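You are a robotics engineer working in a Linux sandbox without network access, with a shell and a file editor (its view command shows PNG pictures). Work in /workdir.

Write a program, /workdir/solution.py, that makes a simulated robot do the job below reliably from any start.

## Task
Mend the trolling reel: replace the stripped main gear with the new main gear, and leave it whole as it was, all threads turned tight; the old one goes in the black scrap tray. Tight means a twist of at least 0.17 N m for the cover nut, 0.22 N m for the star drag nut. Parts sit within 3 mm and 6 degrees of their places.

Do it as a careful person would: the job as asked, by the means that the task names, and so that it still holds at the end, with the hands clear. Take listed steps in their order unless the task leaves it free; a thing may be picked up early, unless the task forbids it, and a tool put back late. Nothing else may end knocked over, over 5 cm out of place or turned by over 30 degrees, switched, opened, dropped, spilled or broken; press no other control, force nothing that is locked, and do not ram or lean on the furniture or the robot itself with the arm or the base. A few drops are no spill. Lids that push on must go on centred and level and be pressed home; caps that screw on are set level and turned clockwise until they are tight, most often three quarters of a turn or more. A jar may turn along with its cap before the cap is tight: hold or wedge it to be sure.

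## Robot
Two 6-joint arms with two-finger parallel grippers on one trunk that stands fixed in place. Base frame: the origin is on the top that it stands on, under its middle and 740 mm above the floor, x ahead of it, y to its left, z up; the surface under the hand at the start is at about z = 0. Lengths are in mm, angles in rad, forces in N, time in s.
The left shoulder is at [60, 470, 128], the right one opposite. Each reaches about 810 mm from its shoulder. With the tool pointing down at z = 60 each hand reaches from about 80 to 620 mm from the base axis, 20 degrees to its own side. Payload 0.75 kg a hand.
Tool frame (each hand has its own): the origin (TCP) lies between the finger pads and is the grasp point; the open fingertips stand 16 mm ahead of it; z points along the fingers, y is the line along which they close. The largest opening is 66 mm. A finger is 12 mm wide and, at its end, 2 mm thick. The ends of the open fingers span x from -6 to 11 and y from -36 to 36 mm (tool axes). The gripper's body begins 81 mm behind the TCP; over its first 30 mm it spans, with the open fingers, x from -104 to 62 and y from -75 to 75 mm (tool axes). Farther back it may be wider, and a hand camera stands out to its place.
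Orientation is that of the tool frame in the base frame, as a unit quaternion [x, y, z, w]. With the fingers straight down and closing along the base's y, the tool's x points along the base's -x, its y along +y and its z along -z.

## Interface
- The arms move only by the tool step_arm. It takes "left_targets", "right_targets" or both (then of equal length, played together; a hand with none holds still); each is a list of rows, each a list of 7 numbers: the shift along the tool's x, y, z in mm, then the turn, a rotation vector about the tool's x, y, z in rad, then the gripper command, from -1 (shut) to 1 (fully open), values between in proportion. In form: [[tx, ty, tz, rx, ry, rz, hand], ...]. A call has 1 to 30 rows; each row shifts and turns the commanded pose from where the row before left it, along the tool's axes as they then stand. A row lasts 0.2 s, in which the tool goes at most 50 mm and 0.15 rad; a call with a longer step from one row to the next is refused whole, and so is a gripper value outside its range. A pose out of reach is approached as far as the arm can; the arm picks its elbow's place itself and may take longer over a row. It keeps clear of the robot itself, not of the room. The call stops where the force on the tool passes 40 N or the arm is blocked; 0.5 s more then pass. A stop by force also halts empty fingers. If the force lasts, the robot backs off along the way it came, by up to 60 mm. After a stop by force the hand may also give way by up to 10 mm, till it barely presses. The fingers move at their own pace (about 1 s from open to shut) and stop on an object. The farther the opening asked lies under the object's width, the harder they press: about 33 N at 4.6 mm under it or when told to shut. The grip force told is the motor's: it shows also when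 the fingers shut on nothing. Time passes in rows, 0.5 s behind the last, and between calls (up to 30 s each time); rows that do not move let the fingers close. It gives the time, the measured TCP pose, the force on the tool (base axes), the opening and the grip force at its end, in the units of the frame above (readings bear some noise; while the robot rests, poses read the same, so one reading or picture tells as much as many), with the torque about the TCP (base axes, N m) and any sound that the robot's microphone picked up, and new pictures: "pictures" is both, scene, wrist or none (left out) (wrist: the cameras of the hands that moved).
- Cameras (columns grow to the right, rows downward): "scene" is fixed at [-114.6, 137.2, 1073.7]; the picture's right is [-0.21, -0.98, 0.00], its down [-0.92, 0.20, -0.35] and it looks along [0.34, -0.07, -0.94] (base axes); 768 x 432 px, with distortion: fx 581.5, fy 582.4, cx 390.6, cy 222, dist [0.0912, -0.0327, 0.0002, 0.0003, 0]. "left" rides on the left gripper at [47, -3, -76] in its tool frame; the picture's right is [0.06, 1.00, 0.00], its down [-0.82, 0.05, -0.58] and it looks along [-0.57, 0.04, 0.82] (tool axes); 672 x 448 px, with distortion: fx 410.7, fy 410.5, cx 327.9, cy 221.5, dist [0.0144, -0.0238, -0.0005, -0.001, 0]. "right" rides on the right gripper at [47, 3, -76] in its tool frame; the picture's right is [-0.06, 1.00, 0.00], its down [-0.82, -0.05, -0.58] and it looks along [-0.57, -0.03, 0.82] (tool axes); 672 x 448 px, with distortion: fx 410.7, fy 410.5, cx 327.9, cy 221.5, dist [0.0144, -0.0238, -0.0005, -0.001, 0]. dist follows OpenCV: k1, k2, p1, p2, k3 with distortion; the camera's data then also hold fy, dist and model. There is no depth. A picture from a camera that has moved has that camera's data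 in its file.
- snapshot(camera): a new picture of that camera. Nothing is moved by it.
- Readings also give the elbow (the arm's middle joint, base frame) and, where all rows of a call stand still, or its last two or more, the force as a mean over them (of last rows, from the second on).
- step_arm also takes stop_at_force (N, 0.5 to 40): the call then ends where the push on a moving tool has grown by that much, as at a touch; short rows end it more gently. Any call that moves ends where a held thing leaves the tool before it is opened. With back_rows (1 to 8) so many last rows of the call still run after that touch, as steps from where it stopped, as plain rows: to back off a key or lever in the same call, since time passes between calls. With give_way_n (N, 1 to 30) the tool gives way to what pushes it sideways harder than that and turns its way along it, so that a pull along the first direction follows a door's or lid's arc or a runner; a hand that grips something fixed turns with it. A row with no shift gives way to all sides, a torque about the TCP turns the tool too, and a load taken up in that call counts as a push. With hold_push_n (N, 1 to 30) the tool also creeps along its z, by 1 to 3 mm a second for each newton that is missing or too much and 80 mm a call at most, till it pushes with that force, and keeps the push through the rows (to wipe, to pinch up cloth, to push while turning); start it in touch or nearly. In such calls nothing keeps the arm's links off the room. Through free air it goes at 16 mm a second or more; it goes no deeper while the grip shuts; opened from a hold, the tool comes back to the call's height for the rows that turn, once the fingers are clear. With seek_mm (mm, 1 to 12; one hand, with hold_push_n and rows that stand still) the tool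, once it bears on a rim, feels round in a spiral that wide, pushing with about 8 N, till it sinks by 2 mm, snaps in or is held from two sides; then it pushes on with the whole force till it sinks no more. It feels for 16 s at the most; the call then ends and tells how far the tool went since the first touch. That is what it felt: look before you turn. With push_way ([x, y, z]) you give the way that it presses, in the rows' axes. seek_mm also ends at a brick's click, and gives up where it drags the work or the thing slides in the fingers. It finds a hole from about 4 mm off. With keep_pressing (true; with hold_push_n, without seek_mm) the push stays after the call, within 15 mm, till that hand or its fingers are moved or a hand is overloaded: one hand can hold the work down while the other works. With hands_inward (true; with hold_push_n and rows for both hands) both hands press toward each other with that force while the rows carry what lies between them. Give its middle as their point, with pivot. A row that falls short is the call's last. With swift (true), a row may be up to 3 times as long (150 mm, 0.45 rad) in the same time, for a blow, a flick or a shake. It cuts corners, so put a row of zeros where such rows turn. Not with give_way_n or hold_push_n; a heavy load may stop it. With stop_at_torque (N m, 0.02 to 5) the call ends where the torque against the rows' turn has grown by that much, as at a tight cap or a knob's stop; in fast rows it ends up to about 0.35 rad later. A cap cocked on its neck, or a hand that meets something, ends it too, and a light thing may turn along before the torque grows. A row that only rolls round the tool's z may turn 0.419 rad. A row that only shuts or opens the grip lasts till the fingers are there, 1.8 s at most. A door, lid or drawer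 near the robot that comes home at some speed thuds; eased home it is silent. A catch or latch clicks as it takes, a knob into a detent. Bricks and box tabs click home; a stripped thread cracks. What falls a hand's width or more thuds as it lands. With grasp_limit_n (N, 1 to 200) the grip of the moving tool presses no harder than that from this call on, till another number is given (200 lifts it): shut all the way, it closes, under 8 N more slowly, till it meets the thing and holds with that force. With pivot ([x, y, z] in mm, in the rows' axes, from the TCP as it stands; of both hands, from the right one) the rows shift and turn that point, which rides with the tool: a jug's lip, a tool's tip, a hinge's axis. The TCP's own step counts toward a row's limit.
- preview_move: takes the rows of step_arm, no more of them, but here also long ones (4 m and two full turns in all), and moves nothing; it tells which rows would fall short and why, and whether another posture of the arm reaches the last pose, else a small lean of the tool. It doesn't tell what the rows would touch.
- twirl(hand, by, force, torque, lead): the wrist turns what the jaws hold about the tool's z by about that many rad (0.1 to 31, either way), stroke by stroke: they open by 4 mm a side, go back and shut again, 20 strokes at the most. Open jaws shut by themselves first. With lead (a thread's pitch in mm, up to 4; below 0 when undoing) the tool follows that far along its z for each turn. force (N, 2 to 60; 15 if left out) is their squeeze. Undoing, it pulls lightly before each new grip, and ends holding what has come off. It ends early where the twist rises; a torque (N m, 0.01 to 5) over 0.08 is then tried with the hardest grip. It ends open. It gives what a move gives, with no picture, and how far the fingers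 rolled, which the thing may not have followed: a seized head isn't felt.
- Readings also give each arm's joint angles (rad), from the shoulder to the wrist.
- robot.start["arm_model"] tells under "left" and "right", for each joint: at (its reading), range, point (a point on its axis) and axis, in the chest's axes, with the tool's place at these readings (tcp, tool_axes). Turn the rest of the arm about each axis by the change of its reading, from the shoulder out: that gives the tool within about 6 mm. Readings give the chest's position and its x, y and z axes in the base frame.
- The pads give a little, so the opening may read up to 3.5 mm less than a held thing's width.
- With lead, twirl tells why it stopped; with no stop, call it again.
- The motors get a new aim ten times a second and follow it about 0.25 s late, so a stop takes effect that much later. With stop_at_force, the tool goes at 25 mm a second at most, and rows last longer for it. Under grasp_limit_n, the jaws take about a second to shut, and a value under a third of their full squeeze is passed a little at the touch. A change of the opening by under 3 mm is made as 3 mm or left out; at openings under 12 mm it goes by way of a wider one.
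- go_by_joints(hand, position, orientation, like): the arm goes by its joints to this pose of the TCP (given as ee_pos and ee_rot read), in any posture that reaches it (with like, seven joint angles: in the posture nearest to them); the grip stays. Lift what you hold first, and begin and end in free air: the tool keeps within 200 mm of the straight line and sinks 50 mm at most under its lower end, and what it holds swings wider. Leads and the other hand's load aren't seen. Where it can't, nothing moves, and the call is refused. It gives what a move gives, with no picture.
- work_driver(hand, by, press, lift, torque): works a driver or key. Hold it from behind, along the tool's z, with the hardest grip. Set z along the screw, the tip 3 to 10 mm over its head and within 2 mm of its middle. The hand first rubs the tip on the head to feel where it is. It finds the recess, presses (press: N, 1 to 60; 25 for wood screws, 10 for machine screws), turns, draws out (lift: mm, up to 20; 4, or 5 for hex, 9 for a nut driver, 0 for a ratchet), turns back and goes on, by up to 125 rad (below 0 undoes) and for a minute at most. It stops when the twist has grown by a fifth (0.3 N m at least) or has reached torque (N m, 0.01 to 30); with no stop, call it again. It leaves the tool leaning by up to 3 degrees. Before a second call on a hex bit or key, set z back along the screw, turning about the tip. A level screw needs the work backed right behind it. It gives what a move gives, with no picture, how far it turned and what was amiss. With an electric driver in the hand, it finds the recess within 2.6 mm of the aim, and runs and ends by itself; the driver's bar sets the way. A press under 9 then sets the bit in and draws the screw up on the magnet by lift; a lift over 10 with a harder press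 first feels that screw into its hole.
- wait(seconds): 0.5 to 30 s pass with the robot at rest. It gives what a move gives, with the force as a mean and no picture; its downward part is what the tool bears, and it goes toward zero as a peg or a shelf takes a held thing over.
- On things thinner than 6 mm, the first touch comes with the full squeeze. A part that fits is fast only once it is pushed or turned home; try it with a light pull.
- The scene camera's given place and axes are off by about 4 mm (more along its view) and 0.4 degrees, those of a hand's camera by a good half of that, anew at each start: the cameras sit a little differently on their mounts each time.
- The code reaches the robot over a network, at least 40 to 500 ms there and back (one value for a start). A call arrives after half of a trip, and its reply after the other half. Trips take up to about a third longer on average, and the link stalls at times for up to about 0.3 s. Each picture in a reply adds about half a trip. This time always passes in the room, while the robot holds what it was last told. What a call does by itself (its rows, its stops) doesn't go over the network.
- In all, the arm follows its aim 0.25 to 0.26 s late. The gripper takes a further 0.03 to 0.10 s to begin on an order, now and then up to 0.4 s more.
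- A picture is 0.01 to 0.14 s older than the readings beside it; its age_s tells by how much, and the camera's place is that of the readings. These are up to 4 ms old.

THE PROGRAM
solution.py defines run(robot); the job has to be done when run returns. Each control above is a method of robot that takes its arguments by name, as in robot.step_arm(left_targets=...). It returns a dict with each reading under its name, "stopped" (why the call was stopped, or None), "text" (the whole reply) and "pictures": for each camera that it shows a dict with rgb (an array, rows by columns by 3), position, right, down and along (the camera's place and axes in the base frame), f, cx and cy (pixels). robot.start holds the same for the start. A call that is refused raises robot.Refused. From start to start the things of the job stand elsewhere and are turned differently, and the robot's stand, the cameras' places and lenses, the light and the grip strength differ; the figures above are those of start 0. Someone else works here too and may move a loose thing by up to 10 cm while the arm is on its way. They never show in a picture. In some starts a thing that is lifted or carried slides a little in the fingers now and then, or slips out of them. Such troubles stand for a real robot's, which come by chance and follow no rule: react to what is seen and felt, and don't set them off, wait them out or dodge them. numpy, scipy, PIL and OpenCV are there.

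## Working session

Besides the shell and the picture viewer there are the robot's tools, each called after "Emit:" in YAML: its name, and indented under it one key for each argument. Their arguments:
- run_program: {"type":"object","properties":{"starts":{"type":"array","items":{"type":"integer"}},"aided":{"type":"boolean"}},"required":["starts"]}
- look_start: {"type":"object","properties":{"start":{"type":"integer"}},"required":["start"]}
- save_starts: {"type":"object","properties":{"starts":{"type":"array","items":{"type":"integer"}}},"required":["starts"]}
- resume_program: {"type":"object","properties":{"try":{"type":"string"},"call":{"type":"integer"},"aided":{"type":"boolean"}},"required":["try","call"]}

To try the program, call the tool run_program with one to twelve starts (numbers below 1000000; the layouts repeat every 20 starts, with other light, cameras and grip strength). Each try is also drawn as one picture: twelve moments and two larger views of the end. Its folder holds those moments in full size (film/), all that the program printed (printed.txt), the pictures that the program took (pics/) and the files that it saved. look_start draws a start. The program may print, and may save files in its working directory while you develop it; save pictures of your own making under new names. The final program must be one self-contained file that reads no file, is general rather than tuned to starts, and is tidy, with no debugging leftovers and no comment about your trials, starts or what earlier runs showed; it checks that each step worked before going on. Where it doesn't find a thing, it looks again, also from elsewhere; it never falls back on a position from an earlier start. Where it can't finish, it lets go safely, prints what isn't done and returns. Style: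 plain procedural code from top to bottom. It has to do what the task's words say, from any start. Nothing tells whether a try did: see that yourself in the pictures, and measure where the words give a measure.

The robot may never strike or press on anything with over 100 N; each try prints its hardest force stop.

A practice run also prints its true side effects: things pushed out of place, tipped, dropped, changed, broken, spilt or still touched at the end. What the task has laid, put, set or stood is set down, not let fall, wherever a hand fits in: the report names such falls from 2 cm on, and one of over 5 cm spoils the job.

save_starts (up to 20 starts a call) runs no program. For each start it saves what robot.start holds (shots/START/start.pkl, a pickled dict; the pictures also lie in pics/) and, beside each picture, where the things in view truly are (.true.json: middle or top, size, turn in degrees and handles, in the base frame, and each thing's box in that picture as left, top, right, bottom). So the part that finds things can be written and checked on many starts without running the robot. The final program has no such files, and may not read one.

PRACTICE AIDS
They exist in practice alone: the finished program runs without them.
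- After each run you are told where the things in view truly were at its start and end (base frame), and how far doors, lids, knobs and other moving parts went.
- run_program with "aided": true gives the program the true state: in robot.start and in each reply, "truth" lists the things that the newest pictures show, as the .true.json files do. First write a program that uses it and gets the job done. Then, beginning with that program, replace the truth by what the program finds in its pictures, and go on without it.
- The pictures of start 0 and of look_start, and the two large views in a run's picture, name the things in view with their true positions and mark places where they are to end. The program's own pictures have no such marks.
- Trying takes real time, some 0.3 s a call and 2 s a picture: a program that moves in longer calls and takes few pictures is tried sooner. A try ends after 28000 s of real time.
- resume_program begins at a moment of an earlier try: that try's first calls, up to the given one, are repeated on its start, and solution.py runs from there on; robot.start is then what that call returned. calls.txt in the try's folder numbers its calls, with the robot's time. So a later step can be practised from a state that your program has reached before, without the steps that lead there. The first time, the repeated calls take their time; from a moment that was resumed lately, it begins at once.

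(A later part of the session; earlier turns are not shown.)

View /workdir/v/a.png

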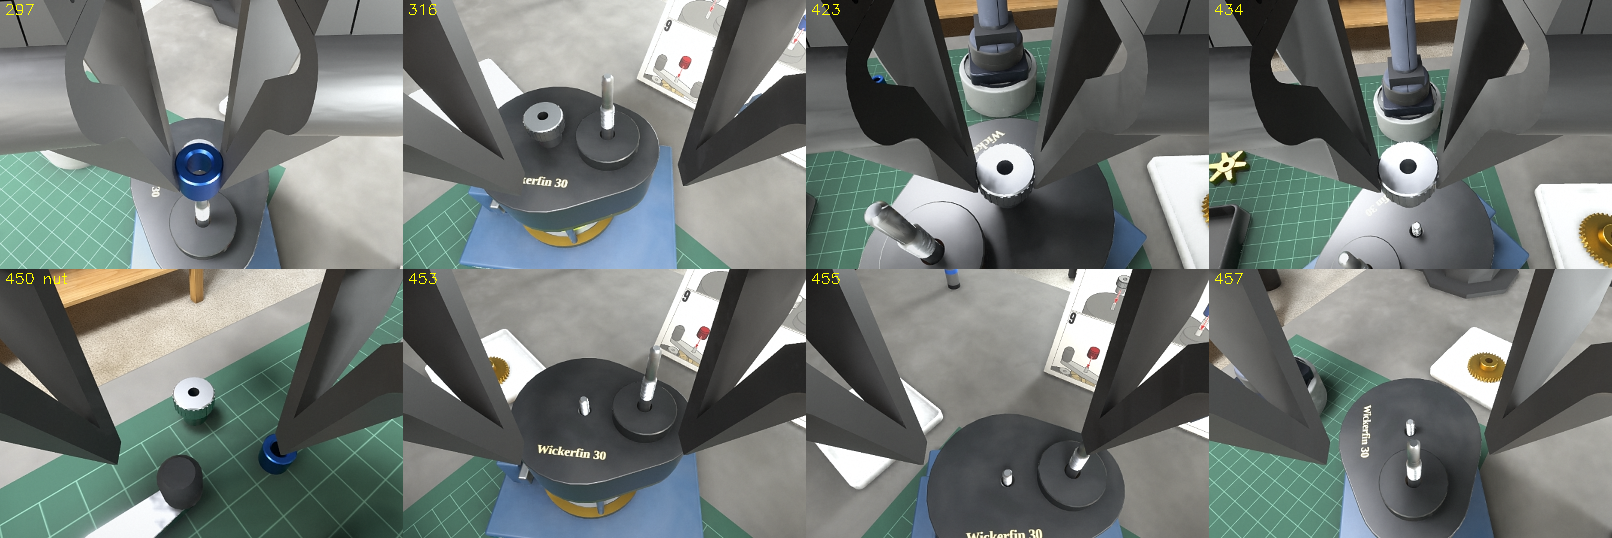

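```bash
cd /workdir/dev && ls -la && cat geo.py kin.py hand.py parts.py
```

```text
total 264
drwxr-xr-x 2 agent agent  4096 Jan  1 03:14 .
drwxr-xr-x 8 agent agent  4096 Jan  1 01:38 ..
-rwxr-xr-x 1 agent agent   134 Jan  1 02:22 b.sh
-rwxr-xr-x 1 agent agent   116 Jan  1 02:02 build.sh
-rw-r--r-- 1 agent agent  2861 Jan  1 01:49 bundle.py
-rwxr-xr-x 1 agent agent   316 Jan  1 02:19 ck.sh
-rw-r--r-- 1 agent agent  7959 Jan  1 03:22 ctl.py
-rw-r--r-- 1 agent agent   809 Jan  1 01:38 e1.py
-rw-r--r-- 1 agent agent   959 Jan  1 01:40 e2.py
-rw-r--r-- 1 agent agent  2110 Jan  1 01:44 e3.py
-rw-r--r-- 1 agent agent   944 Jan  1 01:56 e4.py
-rw-r--r-- 1 agent agent  1906 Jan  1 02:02 e5.py
-rw-r--r-- 1 agent agent  7718 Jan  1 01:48 geo.py
-rw-r--r-- 1 agent agent  1141 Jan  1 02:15 hand.py
-rw-r--r-- 1 agent agent  2757 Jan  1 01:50 handeye.pkl
-rw-r--r-- 1 agent agent  2021 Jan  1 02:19 harness.py
-rw-r--r-- 1 agent agent  1697 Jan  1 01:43 kin.py
-rwxr-xr-x 1 agent agent   224 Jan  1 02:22 lg.sh
-rw-r--r-- 1 agent agent  1263 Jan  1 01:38 lib0.py
-rw-r--r-- 1 agent agent  1772 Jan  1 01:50 m1.py
-rw-r--r-- 1 agent agent  1046 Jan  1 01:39 mont.py
-rw-r--r-- 1 agent agent  1223 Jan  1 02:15 parts.py
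-rw-r--r-- 1 agent agent 17386 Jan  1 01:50 poses0.pkl
-rw-r--r-- 1 agent agent 18395 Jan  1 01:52 poses1.pkl
-rw-r--r-- 1 agent agent 18395 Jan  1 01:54 poses2.pkl
-rw-r--r-- 1 agent agent   677 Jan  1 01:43 t1.py
-rw-r--r-- 1 agent agent  1303 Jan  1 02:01 t10.py
-rw-r--r-- 1 agent agent   320 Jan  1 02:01 t11.py
-rw-r--r-- 1 agent agent   713 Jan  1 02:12 t12.py
-rw-r--r-- 1 agent agent  1362 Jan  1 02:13 t13.py
-rw-r--r-- 1 agent agent  1013 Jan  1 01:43 t2.py
-rw-r--r-- 1 agent agent  1382 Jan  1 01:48 t3.py
-rw-r--r-- 1 agent agent  1974 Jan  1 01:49 t4.py
-rw-r--r-- 1 agent agent  1168 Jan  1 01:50 t5.py
-rw-r--r-- 1 agent agent  1053 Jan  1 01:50 t6.py
-rw-r--r-- 1 agent agent   936 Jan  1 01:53 t7.py
-rw-r--r-- 1 agent agent  1493 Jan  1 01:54 t8.py
-rw-r--r-- 1 agent agent  1464 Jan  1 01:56 t8b.py
-rw-r--r-- 1 agent agent  1105 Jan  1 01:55 t9.py
-rw-r--r-- 1 agent agent  1879 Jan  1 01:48 util.py
-rw-r--r-- 1 agent agent  1368 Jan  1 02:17 vw.py
-rw-r--r-- 1 agent agent  1288 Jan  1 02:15 x1.py
-rw-r--r-- 1 agent agent  1474 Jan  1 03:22 x10.py
-rw-r--r-- 1 agent agent  2026 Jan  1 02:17 x2.py
-rw-r--r-- 1 agent agent   818 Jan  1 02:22 x3.py
-rw-r--r-- 1 agent agent   758 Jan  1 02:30 x4.py
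-rw-r--r-- 1 agent agent  1566 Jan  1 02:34 x5.py
-rw-r--r-- 1 agent agent  1036 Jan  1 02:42 x6.py
-rw-r--r-- 1 agent agent  1420 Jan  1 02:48 x7.py
-rw-r--r-- 1 agent agent  2138 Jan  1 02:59 x8.py
-rw-r--r-- 1 agent agent  1792 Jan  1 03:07 x9.py
-rw-r--r-- 1 agent agent  2297 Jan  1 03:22 xl.py
import numpy as np, cv2
from scipy.spatial import ConvexHull
from scipy.spatial.transform import Rotation as Rot


def frame(p=(0, 0, 0), yaw=0.0):
    T = np.eye(4)
    T[:2, :2] = [[np.cos(yaw), -np.sin(yaw)], [np.sin(yaw), np.cos(yaw)]]
    T[:3, 3] = p
    return T


def twist(v):
    T = np.eye(4)
    T[:3, :3] = Rot.from_rotvec(v[3:]).as_matrix()
    T[:3, 3] = v[:3]
    return T


def untwist(T):
    return np.r_[T[:3, 3], Rot.from_matrix(T[:3, :3]).as_rotvec()]


inv = np.linalg.inv


def apply(T, p):
    return np.asarray(p, float) @ T[:3, :3].T + T[:3, 3]


def ring(r, z, x=0.0, y=0.0, n=48):
    a = np.arange(n) * 2 * np.pi / n
    return np.c_[x + r * np.cos(a), y + r * np.sin(a), np.full(n, float(z))]


def solid(points, spacing=1.5, seen=True):
    points = np.asarray(points, float)
    hull = ConvexHull(points)
    eq = hull.equations
    rows = []
    for f, corners in enumerate(hull.simplices):
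        for k, g in enumerate(hull.neighbors[f]):
            if seen and g > f and eq[f, :3] @ eq[g, :3] < 0.99999:
                a, b = points[np.delete(corners, k)]
                length = np.linalg.norm(b - a)
                n = max(1, round(length / spacing))
                for s in (np.arange(n) + 0.5) / n:
                    rows.append(np.r_[a + s * (b - a), (b - a) / n, eq[f, :3], eq[g, :3], eq[f, :3] @ eq[g, :3] < 0.8])
    middle = (points.max(0) + points.min(0)) / 2
    return dict(points=points[hull.vertices], planes=np.unique(eq.round(6), axis=0), edges=np.reshape(rows, (-1, 13)),
                middle=middle, radius=np.linalg.norm(points - middle, axis=1).max())


def lathe(profile, x=0.0, y=0.0, **options):
    return solid(np.vstack([ring(r, z, x, y) for r, z in profile]), **options)


def prism(outline, z0, z1, **options):
    return solid([(x, y, z) for x, y in outline for z in (z0, z1)], **options)


def box(x0, x1, y0, y1, z0, z1, **options):
    return prism([(x0, y0), (x1, y0), (x1, y1), (x0, y1)], z0, z1, **options)


def mark(r, z, x=0.0, y=0.0):
    p = ring(r, z, x, y, 32)
    step = (np.roll(p, -1, 0) - np.roll(p, 1, 0)) / 2
    return dict(points=p, planes=None, edges=np.c_[p, step, np.tile([0, 0, 1, 0, 0, 1, 1], (32, 1))])


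def project(cam, p):
    z = np.maximum(p[:, 2], 1.0)
    x, y = p[:, 0] / z, p[:, 1] / z
    k1, k2, p1, p2, k3 = cam['dist']
    r2 = np.minimum(x * x + y * y, 1.3)
    s = 1 + r2 * (k1 + r2 * (k2 + r2 * k3))
    return np.c_[cam['f'] * (x * s + 2 * p1 * x * y + p2 * (r2 + 2 * x * x)) + cam['cx'],
                 cam['fy'] * (y * s + p1 * (r2 + 2 * y * y) + 2 * p2 * x * y) + cam['cy']]


def rays(cam, uv):
    K = np.array([[cam['f'], 0, cam['cx']], [0, cam['fy'], cam['cy']], [0, 0, 1]])
    xy = cv2.undistortPoints(np.reshape(uv, (-1, 1, 2)).astype(float), K, np.asarray(cam['dist'], float))[:, 0]
    return np.c_[xy, np.ones(len(xy))]


def camera_pose(pic):
    T = np.eye(4)
    T[:3, :3] = Rot.from_matrix(np.c_[pic['right'], pic['down'], pic['along']]).as_matrix()
    T[:3, 3] = pic['position']
    return T


def depth_along(items, d, shrink=0.0):
    """items: (solids, pose in the camera's frame). Least multiple of each ray d at which it meets a solid."""
    best = np.full(len(d), np.inf)
    for solids, T in items:
        eye, way = inv(T)[:3, 3], d @ T[:3, :3]
        unit = way / np.linalg.norm(way, axis=1, keepdims=True)
        for s in solids:
            if s['planes'] is None:
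                continue
            off = s['middle'] - eye
            near = np.flatnonzero(off @ off - np.maximum(unit @ off, 0) ** 2 < s['radius'] ** 2)
            gap = -(s['planes'][:, :3] @ eye + s['planes'][:, 3]) - shrink
            rate = way[near] @ s['planes'][:, :3].T
            t = gap / np.where(np.abs(rate) < 1e-9, 1e-9, rate)
            enter = np.where(rate < -1e-9, t, 0).max(1, initial=0)
            leave = np.where(rate >= -1e-9, t, np.inf).min(1, initial=np.inf)
            best[near] = np.minimum(best[near], np.where(enter < leave, enter, np.inf))
    return best


def visible_edges(cam, solids, T, others=(), margin=3):
    """Points and steps (own frame) of the edges of solids at T that the camera sees."""
    e = np.vstack([s['edges'] for s in solids])
    view = inv(T)[:3, 3] - e[:, :3]
    a, b = (view * e[:, 6:9]).sum(1) > 0, (view * e[:, 9:12]).sum(1) > 0
    e = e[(a != b) | (a & (e[:, 12] > 0))]
    p = apply(T, e[:, :3])
    uv = project(cam, p)
    H, W = cam['rgb'].shape[:2]
    keep = (p[:, 2] > 20) & (uv > margin).all(1) & (uv < (W - 1 - margin, H - 1 - margin)).all(1)
    e, p = e[keep], p[keep]
    keep = depth_along([(solids, T), *others], p, 0.12) > 1
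    return e[keep, :3], e[keep, 3:6]


def edge_image(cam):
    if 'edge' not in cam:
        cam['edge'] = cv2.GaussianBlur(np.log(cam['rgb'].astype(np.float32) + 25), (0, 0), 0.7)
    return cam['edge']


def edge_peaks(cam, uv, normal, reach):
    """Offsets along each normal at which the picture has an edge running the same way, and their strengths (0 to 1)."""
    s = np.arange(-reach - 2, reach + 3, dtype=np.float32)
    along = normal[:, ::-1] * (1, -1)
    grid = (uv[:, None, None] + s[None, None, :, None] * normal[:, None, None]
            + np.array([-1.5, 0, 1.5])[None, :, None, None] * along[:, None, None]).astype(np.float32)
    values = cv2.remap(edge_image(cam), grid.reshape(len(uv), -1, 2), None, cv2.INTER_LINEAR,
                       borderMode=cv2.BORDER_REPLICATE).reshape(len(uv), 3, len(s), 3)
    line = values.mean(1)
    g = np.linalg.norm(line[:, 2:] - line[:, :-2], axis=2) / 2
    cross = np.linalg.norm(values[:, 2, 2:-2] - values[:, 0, 2:-2], axis=2) / 3
    a, b, c = g[:, :-2], g[:, 1:-1], g[:, 2:]
    offset = s[2:-2] + np.clip(0.5 * (a - c) / np.minimum(a - 2 * b + c, -1e-6), -0.5, 0.5)
    strength = ((b >= a) & (b > c)) * b ** 4 / (b ** 4 + 0.035 ** 4) * (0.5 + 0.5 * np.minimum(b / 0.2, 1)) / (1 + (cross / (0.45 * b + 1e-6)) ** 4)
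    return offset, strength


def image_normals(cam, p, step):
    uv = project(cam, p)
    t = project(cam, p + step) - uv
    length = np.linalg.norm(t, axis=1) + 1e-9
    return uv, t[:, ::-1] * (-1, 1) / length[:, None], np.minimum(length / 5, 1)


def edge_misses(cam, p, step, sigma):
    """For edge points p (camera frame): normals, the way to the picture's edge in px, and weights."""
    uv, normal, share = image_normals(cam, p, step)
    offset, strength = edge_peaks(cam, uv, normal, int(2.5 * sigma) + 2)
    w = strength * np.exp(-0.5 * (offset / sigma) ** 2)
    total = w.sum(1) + 1e-9
    return uv, normal, (w * offset).sum(1) / total, share * total / (total + 0.15), share


def pixel_jacobian(cam, p, normal):
    """Change of the picture's position along the normal for a shift of p (camera frame)."""
    n = normal * (cam['f'], cam['fy']) / p[:, 2:]
    return np.c_[n, -(n * p[:, :2]).sum(1) / p[:, 2]]


def fit_pose(cam, solids, T, sigmas, spread, others=(), prior=None):
    """Pose of solids in the camera's frame, from T on. spread: how far it may be off (own axes, mm and rad)."""
    prior = T if prior is None else prior
    stiff = np.diag(1 / np.square(spread))
    H = stiff
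    for k, sigma in enumerate(sigmas):
        if k % 3 == 0:
            own, step = visible_edges(cam, solids, T, others)
            if len(own) < 5:
                return T, 0.0, H
        p = apply(T, own)
        _, normal, miss, w, share = edge_misses(cam, p, step @ T[:3, :3].T, sigma)
        g = pixel_jacobian(cam, p, normal) @ T[:3, :3]
        J = np.c_[g, np.cross(own, g)]
        Jw = J.T * (w / max(1.5, sigma) ** 2)
        H = Jw @ J + stiff
        T = T @ twist(np.linalg.solve(H, Jw @ miss - stiff @ untwist(inv(prior) @ T)))
    return T, w.sum() / share.sum(), H
import numpy as np
from geo import *
JOINTS = [0, 1, 3, 4, 5, 6]

def chain_of(start, side):
    m = start['arm_model'][side]
    chest = np.eye(4)
    chest[:3, :3], chest[:3, 3] = np.transpose(start['chest axes']), start['chest position']
    tool = np.eye(4)
    tool[:3, :3], tool[:3, 3] = Rot.from_matrix(np.transpose(m['tool_axes'])).as_matrix(), m['tcp']
    axes = np.array(m['axis'])[JOINTS] @ chest[:3, :3].T
    return dict(at=np.array(m['at'])[JOINTS], range=np.array(m['range'])[JOINTS], tool=chest @ tool,
                points=apply(chest, np.array(m['point'])[JOINTS]), axes=axes / np.linalg.norm(axes, axis=1, keepdims=True))

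def forward(chain, q):
    """The tool's pose at the joint angles q, and its Jacobian (shift of the TCP, turn) in the base frame."""
    T, points, axes = np.eye(4), [], []
    for point, axis, R in zip(chain['points'], chain['axes'], Rot.from_rotvec(chain['axes'] * (q - chain['at'])[:, None]).as_matrix()):
        points.append(apply(T, point))
        axes.append(T[:3, :3] @ axis)
        step = np.eye(4)
        step[:3, :3], step[:3, 3] = R, point - R @ point
        T = T @ step
    T = T @ chain['tool']
    return T, np.c_[np.cross(axes, T[:3, 3] - np.array(points)), axes].T

def gap(A, B):
    """Shift and turn, in the base frame, that take pose A to pose B."""
    return np.r_[B[:3, 3] - A[:3, 3], Rot.from_matrix(B[:3, :3] @ A[:3, :3].T).as_rotvec()]

def inverse(chain, T, q):
    for _ in range(40):
        now, J = forward(chain, q)
        step = np.linalg.lstsq(J, gap(now, T), rcond=None)[0]
        q = q + step * min(1, 0.4 / (np.abs(step).max() + 1e-12))
        if np.abs(step).max() < 1e-6:
            break
    return q
from geo import *

def finger(s):
    tip = [(x, s * y, 16.0) for x in (-0.3, 9.7) for y in (-0.1, 1.47)]
    edge = solid(tip + [(15.8, s * 2.75, -12.35), (-10.65, s * 2.75, -12.35), (15.2, s * 14.1, -12.35), (-8.6, s * 14.1, -12.35)], 1.0)
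    e = edge['edges']
    edge['edges'] = e[(e[:, 2] > -11) & ~((e[:, 0] > 8.4) & (e[:, 2] < 15) & (np.abs(e[:, 4]) < 0.2 * np.abs(e[:, 5])))]
    blade = solid([(x, s * y, 16.6) for x in (-1.0, 10.4) for y in (-0.6, 2.2)]
                  + [(31.4, s * 6, -55), (-26.6, s * 6, -55), (25.4, s * 34, -55), (-22.6, s * 34, -55)], seen=False)
    root = solid([(x, s * y, z) for x, z in ((32.4, -52), (37.4, -59), (37.4, -72), (11.4, -72), (11.4, -52)) for y in (4, 27)], seen=False)
    return [edge], [blade, root]

FINGERS = {s: finger(s) for s in (1, -1)}

def finger_items(T, width):
    return [(FINGERS[s][1], T @ frame((0, s * width / 2, 0))) for s in (1, -1)]

def fingertips(width):
    out = []
    for s in (1, -1):
        piece = dict(FINGERS[s][0][0], planes=None)
        piece['edges'] = piece['edges'] + np.r_[0, s * width / 2, np.zeros(11)]
        out.append(piece)
    return out
from geo import *

def egg(z, grow=0.0):
    return np.vstack([ring(52.2 + grow, z, -40, n=64), ring(36.2 + grow, z, 0, n=64)])

def knob(x):
    return lathe([(8.6, 10), (10, 14.7), (10, 31.9), (7.1, 35.9)], x)

STAR_ARM = [(x, s * y, z) for x, y in ((0, 5.6), (26.1, 3.3), (28, 0.1)) for s in (1, -1) for z in (1.8, 11.2)]
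SHAPES = dict(
    body=[box(-130, 70, -75, 75, 0, 21.1, spacing=3), box(-118, -99, -25.7, 25.7, 21.1, 71.1, spacing=3),
          solid(np.vstack([egg(84.5), egg(92)]), spacing=2), lathe([(51.4, 21.1), (51.4, 31.7)], -40), lathe([(42, 31.7), (42, 84.5)], -40, seen=False)],
    cover=[solid(np.vstack([egg(0), egg(38)]), spacing=2), lathe([(21, 38), (21, 50)])],
    nut=[lathe([(7.6, 0), (7.6, 15)]), lathe([(12, 15), (12, 25)])],
    sleeve=[lathe([(9, 0), (9, 16)])],
    star=[solid(apply(frame(yaw=k * np.pi / 3), STAR_ARM)) for k in range(6)],
    crank=[knob(46.5), knob(-46.5), solid(np.vstack([ring(r, z, x) for z in (0.9, 9.6) for r, x in ((11.2, 0), (7.1, 48.2), (7.1, -48.2))]))],
    cap=[lathe([(9.5, 0), (9.5, 14.4), (9.2, 16.5), (2, 18)])])
SEATS = dict(body=(0, 0, 0), cover=(0, 0, 92), nut=(-40, 0, 130), sleeve=(0, 0, 142), star=(0, 0, 158), crank=(0, 0, 170), cap=(0, 0, 180))
```

```bash
cd /workdir/dev && cat ctl.py harness.py xl.py x10.py b.sh lg.sh vw.py
```

```text
from geo import *
from kin import *
from hand import *
from parts import *

DOWN = np.diag([-1.0, 1, -1, 1])
OPEN = 66.0
REEL_TOP = frame((0, 0, 150))


def down(p, heading):
    return frame(p, heading) @ DOWN


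def reading(reply, side):
    T = np.eye(4)
    T[:3, :3], T[:3, 3] = Rot.from_quat(reply[side + '_ee_rot']).as_matrix(), reply[side + '_ee_pos']
    return T


def note(arm, reply):
    side = arm['side']
    arm['read'] = reading(reply, side)
    arm['q'] = inverse(arm['chain'], arm['read'], np.array(reply[side + '_joint angles'])[JOINTS])
    arm['width'], arm['squeeze'] = reply[side + '_grip_width'], reply[side + '_finger_force']
    arm['force'], arm['torque'] = np.array(reply[side + '_wrist_force']), np.array(reply[side + '_wrist_torque'])
    arm['stopped'], arm['text'] = reply['stopped'], reply['text']


def new_arm(robot, side):
    arm = dict(side=side, chain=chain_of(robot.start, side), errors=np.zeros(12), grip=OPEN,
               doubt=np.diag(np.r_[[0.025] * 6, .5, .5, 2, .004, .004, .004, 10, 10, 1, .1] ** 2),
               droop=np.array([0, -0.012, -0.002, 0, 0, 0]), trim=np.zeros(6), slack=0.008, way=1)
    note(arm, robot.start)
    arm['aim'], arm['goal'] = arm['read'], arm['q']
    cam = dict(robot.start['pictures'][side])
    given = inv(camera_pose(cam)) @ arm['read']
    tool, score, _ = fit_pose(cam, fingertips(arm['width']), given, [16, 12, 10, 8, 6, 4, 3, 2, 1.5, 1, 1], [3, 3, 3, .003, .003, .003])
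    arm['mount'], arm['given mount'] = inv(tool), inv(given)
    return arm


def true_pose(arm, q=None, errors=None):
    errors = arm['errors'] if errors is None else errors
    return forward(arm['chain'], (arm['q'] if q is None else q) + errors[:6])[0] @ twist(errors[6:])


def joints_for(arm, T, near):
    """The angles that the motors read when the tool truly is at T."""
    return inverse(arm['chain'], T @ inv(twist(arm['errors'][6:])), near + arm['errors'][:6]) - arm['errors'][:6]


def shifted(T, step):
    out = T.copy()
    out[:3, :3] = Rot.from_rotvec(step[3:]).as_matrix() @ T[:3, :3]
    out[:3, 3] += step[:3]
    return out


def line(A, B, pace):
    step = gap(A, B)
    n = int(max(np.linalg.norm(step[:3]) / pace, np.linalg.norm(step[3:]) / 0.12)) + 1
    return [shifted(A, step * k / n) for k in range(1, n + 1)]


def play(robot, arm, aims, **options):
    """Sends the commanded poses as rows. Tells whether all of them ran."""
    rows = [[float(v) for v in (*untwist(inv(A) @ B), np.clip(arm['grip'] / 33 - 1, -1, 1))] for A, B in zip([arm['aim']] + aims, aims)]
    for k in range(0, len(rows), 30):
        note(arm, robot.step_arm(**{arm['side'] + '_targets': rows[k:k + 30]}, **options))
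        if arm['stopped'] or 'out of reach' in arm['text']:
            arm['aim'], arm['goal'] = arm['read'], arm['q']
            return False
    arm['aim'] = aims[-1].copy()
    return True


def anchor(robot, arm):
    """Takes the strain out of the arm and makes the commanded pose known again."""
    arm['way'], arm['goal'], arm['trim'] = 0, arm['q'], np.zeros(6)
    T = arm['aim'] = command(arm, arm['q'])
    note(arm, robot.go_by_joints(hand=arm['side'], position=T[:3, 3].tolist(), orientation=Rot.from_matrix(T[:3, :3]).as_quat().tolist(),
                                 like=np.insert(arm['q'], 2, 0).tolist()))


def command(arm, q):
    return forward(arm['chain'], q + arm['droop'] + arm['trim'] + np.eye(6)[1] * arm['way'] * arm['slack'])[0]


def follow(robot, arm, poses, **options):
    """Leads the tool through true poses, allowing for the joints' droop and the shoulder's slack."""
    aims, turning = [arm['aim']], arm['q'][1]
    for T in poses:
        q = arm['goal'] = joints_for(arm, T, arm['goal'])
        if abs(q[1] - turning) > 0.002:
            arm['way'] = np.sign(q[1] - turning)
        turning = turning + arm['way'] * max((q[1] - turning) * arm['way'], 0)
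        aim = command(arm, q)
        step = gap(aims[-1], aim)
        aims += [aim] if max(np.linalg.norm(step[:3]) / 49, np.linalg.norm(step[3:]) / 0.149) < 1 else line(aims[-1], aim, 40)
    return play(robot, arm, aims[1:], **options)


def wanted(arm):
    return true_pose(arm, arm['goal'])


def settle(robot, arm, T, within):
    for n in range(8):
        miss = gap(true_pose(arm), T)
        if np.linalg.norm(miss[:3] * (1, 1, 0.5)) < within * (1 + 0.08 * n):
            break
        arm['trim'] = np.clip(arm['trim'] + 0.7 * (joints_for(arm, T, arm['q']) - arm['q']), -0.035, 0.035)
        follow(robot, arm, [T, T])
    DEV.setdefault('settle', []).append((n, *gap(true_pose(arm), T)))


def move(robot, arm, T, within=None, pace=35):
    poses = line(wanted(arm), T, pace)
    if np.linalg.norm(gap(wanted(arm), T)[:3]) > 60:
        arm['trim'] = np.zeros(6)
    if pace > 10 and within:
        poses[-1:] = line(([wanted(arm)] + poses)[-2], T, 10)
    follow(robot, arm, poses)
    if within:
        settle(robot, arm, T, within)


def feel_slack(robot, arm):
    """Nods the shoulder to measure how far it trails either way."""
    q, lags = arm['goal'], []
    for ends in ((0, -0.06), (-0.06, 0)):
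        play(robot, arm, [forward(arm['chain'], q + np.eye(6)[1] * a)[0] for a in np.linspace(*ends, 12)])
        lags.append(q[1] + ends[1] - arm['q'][1])
    arm['droop'][1], arm['slack'], arm['way'], arm['trim'] = np.mean(lags), max(0.4 * (lags[1] - lags[0]), 0), 1, np.zeros(6)
    dbg('slack', np.multiply(lags, 1000))


def set_grip(robot, arm, width, **options):
    arm['grip'] = width
    play(robot, arm, [arm['aim']], **options)


def look(robot, arm):
    cam = dict(robot.snapshot(camera=arm['side'])['pictures'][arm['side']])
    cam['q'] = inverse(arm['chain'], camera_pose(cam) @ inv(arm['given mount']), arm['q'])
    cam['T'] = true_pose(arm, cam['q']) @ arm['mount']
    cam['hand'] = finger_items(inv(arm['mount']), arm['width'])
    return cam


def placed(solids, T):
    out = []
    for s in solids:
        e, R = s['edges'], T[:3, :3]
        s = dict(s, points=apply(T, s['points']), edges=np.c_[apply(T, e[:, :3]), e[:, 3:6] @ R.T, e[:, 6:9] @ R.T, e[:, 9:12] @ R.T, e[:, 12]])
        if s['planes'] is not None:
            normals = s['planes'][:, :3] @ R.T
            s.update(planes=np.c_[normals, s['planes'][:, 3] - normals @ T[:3, 3]], middle=apply(T, s['middle']))
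        out.append(s)
    return out


def reel_shape(job):
    return [s for name, T in job['on reel'].items() for s in placed(SHAPES[name], T)]


def learn(job, arm, q, seen, H, moved):
    """Kalman step on the arm's joint and tool errors and the reel's place, from the reel's top seen in the camera's frame."""
    def miss(x):
        R = job['reel'] @ frame(x[12:15], x[15]) @ REEL_TOP
        return untwist(inv(seen) @ inv(true_pose(arm, q, x[:12]) @ arm['mount']) @ R)

    P = arm['doubt'] + np.diag(np.r_[np.zeros(12), moved, moved, min(moved, 0.7), moved / 80] ** 2)
    x = np.r_[arm['errors'], 0, 0, 0, 0]
    r = miss(x)
    J = np.transpose([(miss(x + 1e-4 * d) - r) / 1e-4 for d in np.eye(16)])
    K = P @ J.T @ inv(J @ P @ J.T + inv(H) + np.diag(np.square([.3, .3, .3, .003, .003, .003])))
    x -= K @ r
    arm['doubt'] = P - K @ J @ P
    arm['errors'], job['reel'] = x[:12], job['reel'] @ frame(x[12:15], x[15])


def see_reel(robot, job, arm, sigmas=(8, 8, 6, 6, 4, 3, 3, 2, 2, 1.5, 1.5), held=(), moved=1.5):
    cam = look(robot, arm)
    guess = inv(cam['T']) @ job['reel'] @ REEL_TOP
    seen, score, H = fit_pose(cam, placed(reel_shape(job), inv(REEL_TOP)), guess, sigmas, [8, 8, 8, .05, .05, .05], cam['hand'] + list(held))
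    if score > 0.55:
        learn(job, arm, cam['q'], seen, H, moved)
    cam['T'] = true_pose(arm, cam['q']) @ arm['mount']
    cam['reel'] = seen @ inv(REEL_TOP)
    after = untwist(inv(inv(cam['T']) @ job['reel'] @ REEL_TOP) @ seen)
    dbg('see', round(score, 2), untwist(inv(guess) @ seen) * (1, 1, 1, 57, 57, 57), after * (1, 1, 1, 57, 57, 57))
    keep(cam, job, arm)
    return cam
import pickle, glob, os, time
np.set_printoptions(precision=2, suppress=True, linewidth=200)
DEV = dict(calls=0, shots=0, reply=None)
def dbg(*a):
    with open('log.txt', 'a') as f: print(f"[{DEV['calls']}]", *a, file=f)
def keep(cam, job, arm, tag=''):
    pickle.dump(dict(cam={k: v for k, v in cam.items() if k not in ('edge', 'hand')}, reel=job.get('reel'), on=dict(job.get('on reel', {})), width=arm['width'], mount=arm['mount'], side=arm['side'], tag=tag,
                     truth=DEV['reply'].get('truth')), open(f"cam_{DEV['calls']:03d}.pkl", 'wb'))
def truth(name):
    for t in DEV['truths'].values():
        if t['name'] == name: return t
class Counting:
    def __init__(s, robot): s._r = robot; s.start = robot.start; s.Refused = robot.Refused; s._see(robot.start)
    def _see(s, r):
        DEV['reply'] = r
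        if 'clock' in r: DEV['key'] = f"{r['clock']}_{r['right_ee_pos'][0]}_{r['right_ee_pos'][2]}"
        for t in r.get('truth') or (): 
            if 'centre' in t: DEV.setdefault('truths', {})[t['name']] = t
    def __getattr__(s, n):
        def f(**k):
            r = getattr(s._r, n)(**k); DEV['calls'] += 1; s._see(r); return r
        return f
def checkpoint(job, name):
    pickle.dump((job, DEV['calls'], DEV.get('truths')), open(f"ck_{DEV['calls']:04d}.pkl", 'wb')); dbg('== checkpoint', name, 'call', DEV['calls'])
    print('ck', name, DEV['calls'])
def resumed(robot):
    if robot.start['clock'] > 0:
        import base64, zlib
        job, DEV['calls'], DEV['truths'] = pickle.loads(zlib.decompress(base64.b64decode(SAVED))); return job
def state(tag, job, arm):
    T = inv(job['reel']) @ true_pose(arm)
    extra = [l for l in arm['text'].split('\n') if not l.startswith(('left_', 'right_', 'chest', 'clock', 'truth', 'right joints', 'left joints'))]
    dbg(tag, 'tcp', T[:3, 3], 'z', T[:3, 2] * 57.3, 'lag', gap(arm['read'], arm['aim']) * (1, 1, 1, 57, 57, 57), 'w', arm['width'], arm['squeeze'], 'F', arm['force'], arm['torque'], 'roll', round(arm['q'][5], 2), extra)
TIP = 17.7
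def at(job, p, turn=0.0, x=0.0):
    return job['reel'] @ down(p, np.pi + turn) @ frame((-x, 0, 0))
def shot(robot, job, arm, tag=''):
    cam = look(robot, arm); keep(cam, job, arm, tag); return cam
def nudge(robot, arm, v, pace=10, **o):
    return follow(robot, arm, line(wanted(arm), shifted(wanted(arm), np.r_[v, 0, 0, 0]), pace), **o)
def world(tag, job, arm):
    state(tag, dict(reel=np.eye(4)), arm)
def tr(name):
    t = truth(name); return t and (t['centre'], t['yaw'], t['tilt'])
def vis(cam, arm):
    return (inv(cam['reel']) @ inv(arm['mount']))[:3, 3]
def touch(robot, job, arm, depth):
    z0, f0, c0 = arm['read'][2, 3], arm['force'][2], arm['aim'][2, 3]
    for k in range(int(depth / 2)):
        nudge(robot, arm, (0, 0, -2))
        if arm['force'][2] > max(f0, 3) + 5: break
    world('touch %d' % k, job, arm)
def park(robot, job, arm, name, xy, z, heading, width):
    job['on reel'].pop(name, None)
    move(robot, arm, down((*xy, 250), heading))
    move(robot, arm, down((*xy, z + 20), heading)); shot(robot, job, arm, name)
    nudge(robot, arm, (0, 0, -12)); touch(robot, job, arm, 16)
    job.setdefault('parked', {})[name] = true_pose(arm)
    nudge(robot, arm, (0, 0, 3)); set_grip(robot, arm, width); world('open', job, arm)
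    nudge(robot, arm, (0, 0, 45)); set_grip(robot, arm, 66); shot(robot, job, arm, name)
    move(robot, arm, down((xy[0] - 40 * np.cos(heading + 1), xy[1] - 40 * np.sin(heading + 1), z + 25), heading + 1)); shot(robot, job, arm, name)
    move(robot, arm, down((*xy, 250), heading))
def spin(robot, arm, by, x, lead=0.0, step=0.4, rest=0, **o):
    n = int(abs(by) / step) + 1
    turns = [frame((x, 0, lead * by / 2 / np.pi * k / n), by * k / n) @ frame((-x, 0, 0)) for k in range(1, n + 1)]
    goal = arm['goal']
    for D in turns[::3] + turns[-1:]: goal = joints_for(arm, wanted(arm) @ D, goal)
    arm['goal'] = goal
    return play(robot, arm, [arm['aim'] @ D for D in turns + turns[-1:] * rest], **o)
def resync(robot, arm):
    T = arm['read']
    note(arm, robot.go_by_joints(hand=arm['side'], position=T[:3, 3].tolist(), orientation=Rot.from_matrix(T[:3, :3]).as_quat().tolist(), like=DEV['reply'].get(arm['side'] + '_joint angles') or np.insert(arm['q'], 2, 0).tolist()))
    arm['aim'], arm['goal'] = T, arm['q']
def run(robot):
    robot = Counting(robot); job = resumed(robot); arm = job['right']
    arm['doubt'] = np.diag(np.r_[[0.004] * 6, .3, .3, 1, .002, .002, .002, 2, 2, 1, .02] ** 2)
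    see_reel(robot, job, arm)
    set_grip(robot, arm, 34)
    for k in range(34):
        z = 145 + TIP + 0.36 * k
        T = at(job, (-40, 0, z), -np.pi / 2 + 0.9 + np.pi / 2 - 1.8, 2.5)
        if k == 0: move(robot, arm, at(job, (-40, 0, 215), -.9, 2.5)); move(robot, arm, T, within=1.2, pace=15)
        else: settle(robot, arm, T, 1.8)
        set_grip(robot, arm, 0); state('grip', job, arm); z0 = arm['read'][2, 3]
        spin(robot, arm, -1.8, 2.5, 1.25, stop_at_torque=0.6, **(dict(hold_push_n=2, push_way=[0, 0, -1], rest=5) if k >= 16 else {})); state('roll', job, arm)
        if k % 4 == 0: shot(robot, job, arm); dbg(k, tr('cover nut'), tr('trolling reel'))
        if k >= 16: anchor(robot, arm); state('anchored', job, arm)
        if arm['read'][2, 3] > z0 + 4: break
        set_grip(robot, arm, 32); spin(robot, arm, 1.8, 2.5)
    else: return
    nudge(robot, arm, (0, 0, 55), 5); state('up', job, arm); shot(robot, job, arm); dbg(k, tr('cover nut'), tr('trolling reel'))
    checkpoint(job, 'nut up')
    park(robot, job, arm, 'nut', (-80, -190), 15 + TIP, np.pi / 2, 36)
    for p, turn in (((-20, -45, 200), -1.4), ((-40, 0, 215), -np.pi / 2), ((0, 0, 215), 0)):
        move(robot, arm, at(job, p, turn)); see_reel(robot, job, arm)
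    checkpoint(job, 'nut parked')
#!/bin/bash
cd /workdir/dev; ./build.sh geo.py kin.py hand.py parts.py ctl.py harness.py xl.py $1; [ -n "$2" ] && ./ck.sh $2 $3; true
#!/bin/bash
cd /workdir; sed -e "s/'stops so far[^']*',\? \?//" -e 's/(the readings are from after the stop); //' -e 's/the commanded pose is now the measured one/REBASED/' -e 's/  */ /g' $(ls -d runs/$1* | tail -1)/log.txt
import sys,pickle,glob,argparse
from util import *
from ctl import *
from mont import mont
def last(): return sorted(glob.glob('/workdir/runs/*'))[-1]
def rundir(r): return last() if r is None else glob.glob(f'/workdir/runs/{r}*')[0]
def cam_of(r,n): return pickle.load(open(f'{rundir(r)}/cam_{int(n):03d}.pkl','rb'))
if __name__=='__main__':
    p=argparse.ArgumentParser();p.add_argument('n',nargs='*');p.add_argument('-r');p.add_argument('-c',type=int,default=2);p.add_argument('-s',type=float,default=1);p.add_argument('-o',action='store_true');p.add_argument('-k',type=int,nargs=4);p.add_argument('-g',type=float,default=1)
    a=p.parse_args(); ims=[]
    for n in a.n or [f[-7:-4] for f in sorted(glob.glob(rundir(a.r)+'/cam_*.pkl'))]:
        r,n=n.split(':') if ':' in n else (a.r,n)
        d=cam_of(r,n); c=d['cam']; items=[]
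        if a.o:
            R=c.get('reel',inv(c['T'])@d['reel'])
            items=[(SHAPES[k],R@T) for k,T in d['on'].items()]+[(SHAPES[k],T) for k,T in c.get('show',())]
        H,W=c['rgb'].shape[:2]
        crop=None if a.k is None else (W-a.k[2],H-a.k[3],W-a.k[0],H-a.k[1])
        im=overlay(c,items,a.s,others=finger_items(inv(d['mount']),d['width']),crop=crop,gamma=a.g)
        im=np.ascontiguousarray(im); cv2.putText(im,f"{n} {d['tag']}",(4,14),0,0.5,(0,255,255),1); ims.append(im)
    mont(ims,'/workdir/v/a.png',a.c)
```

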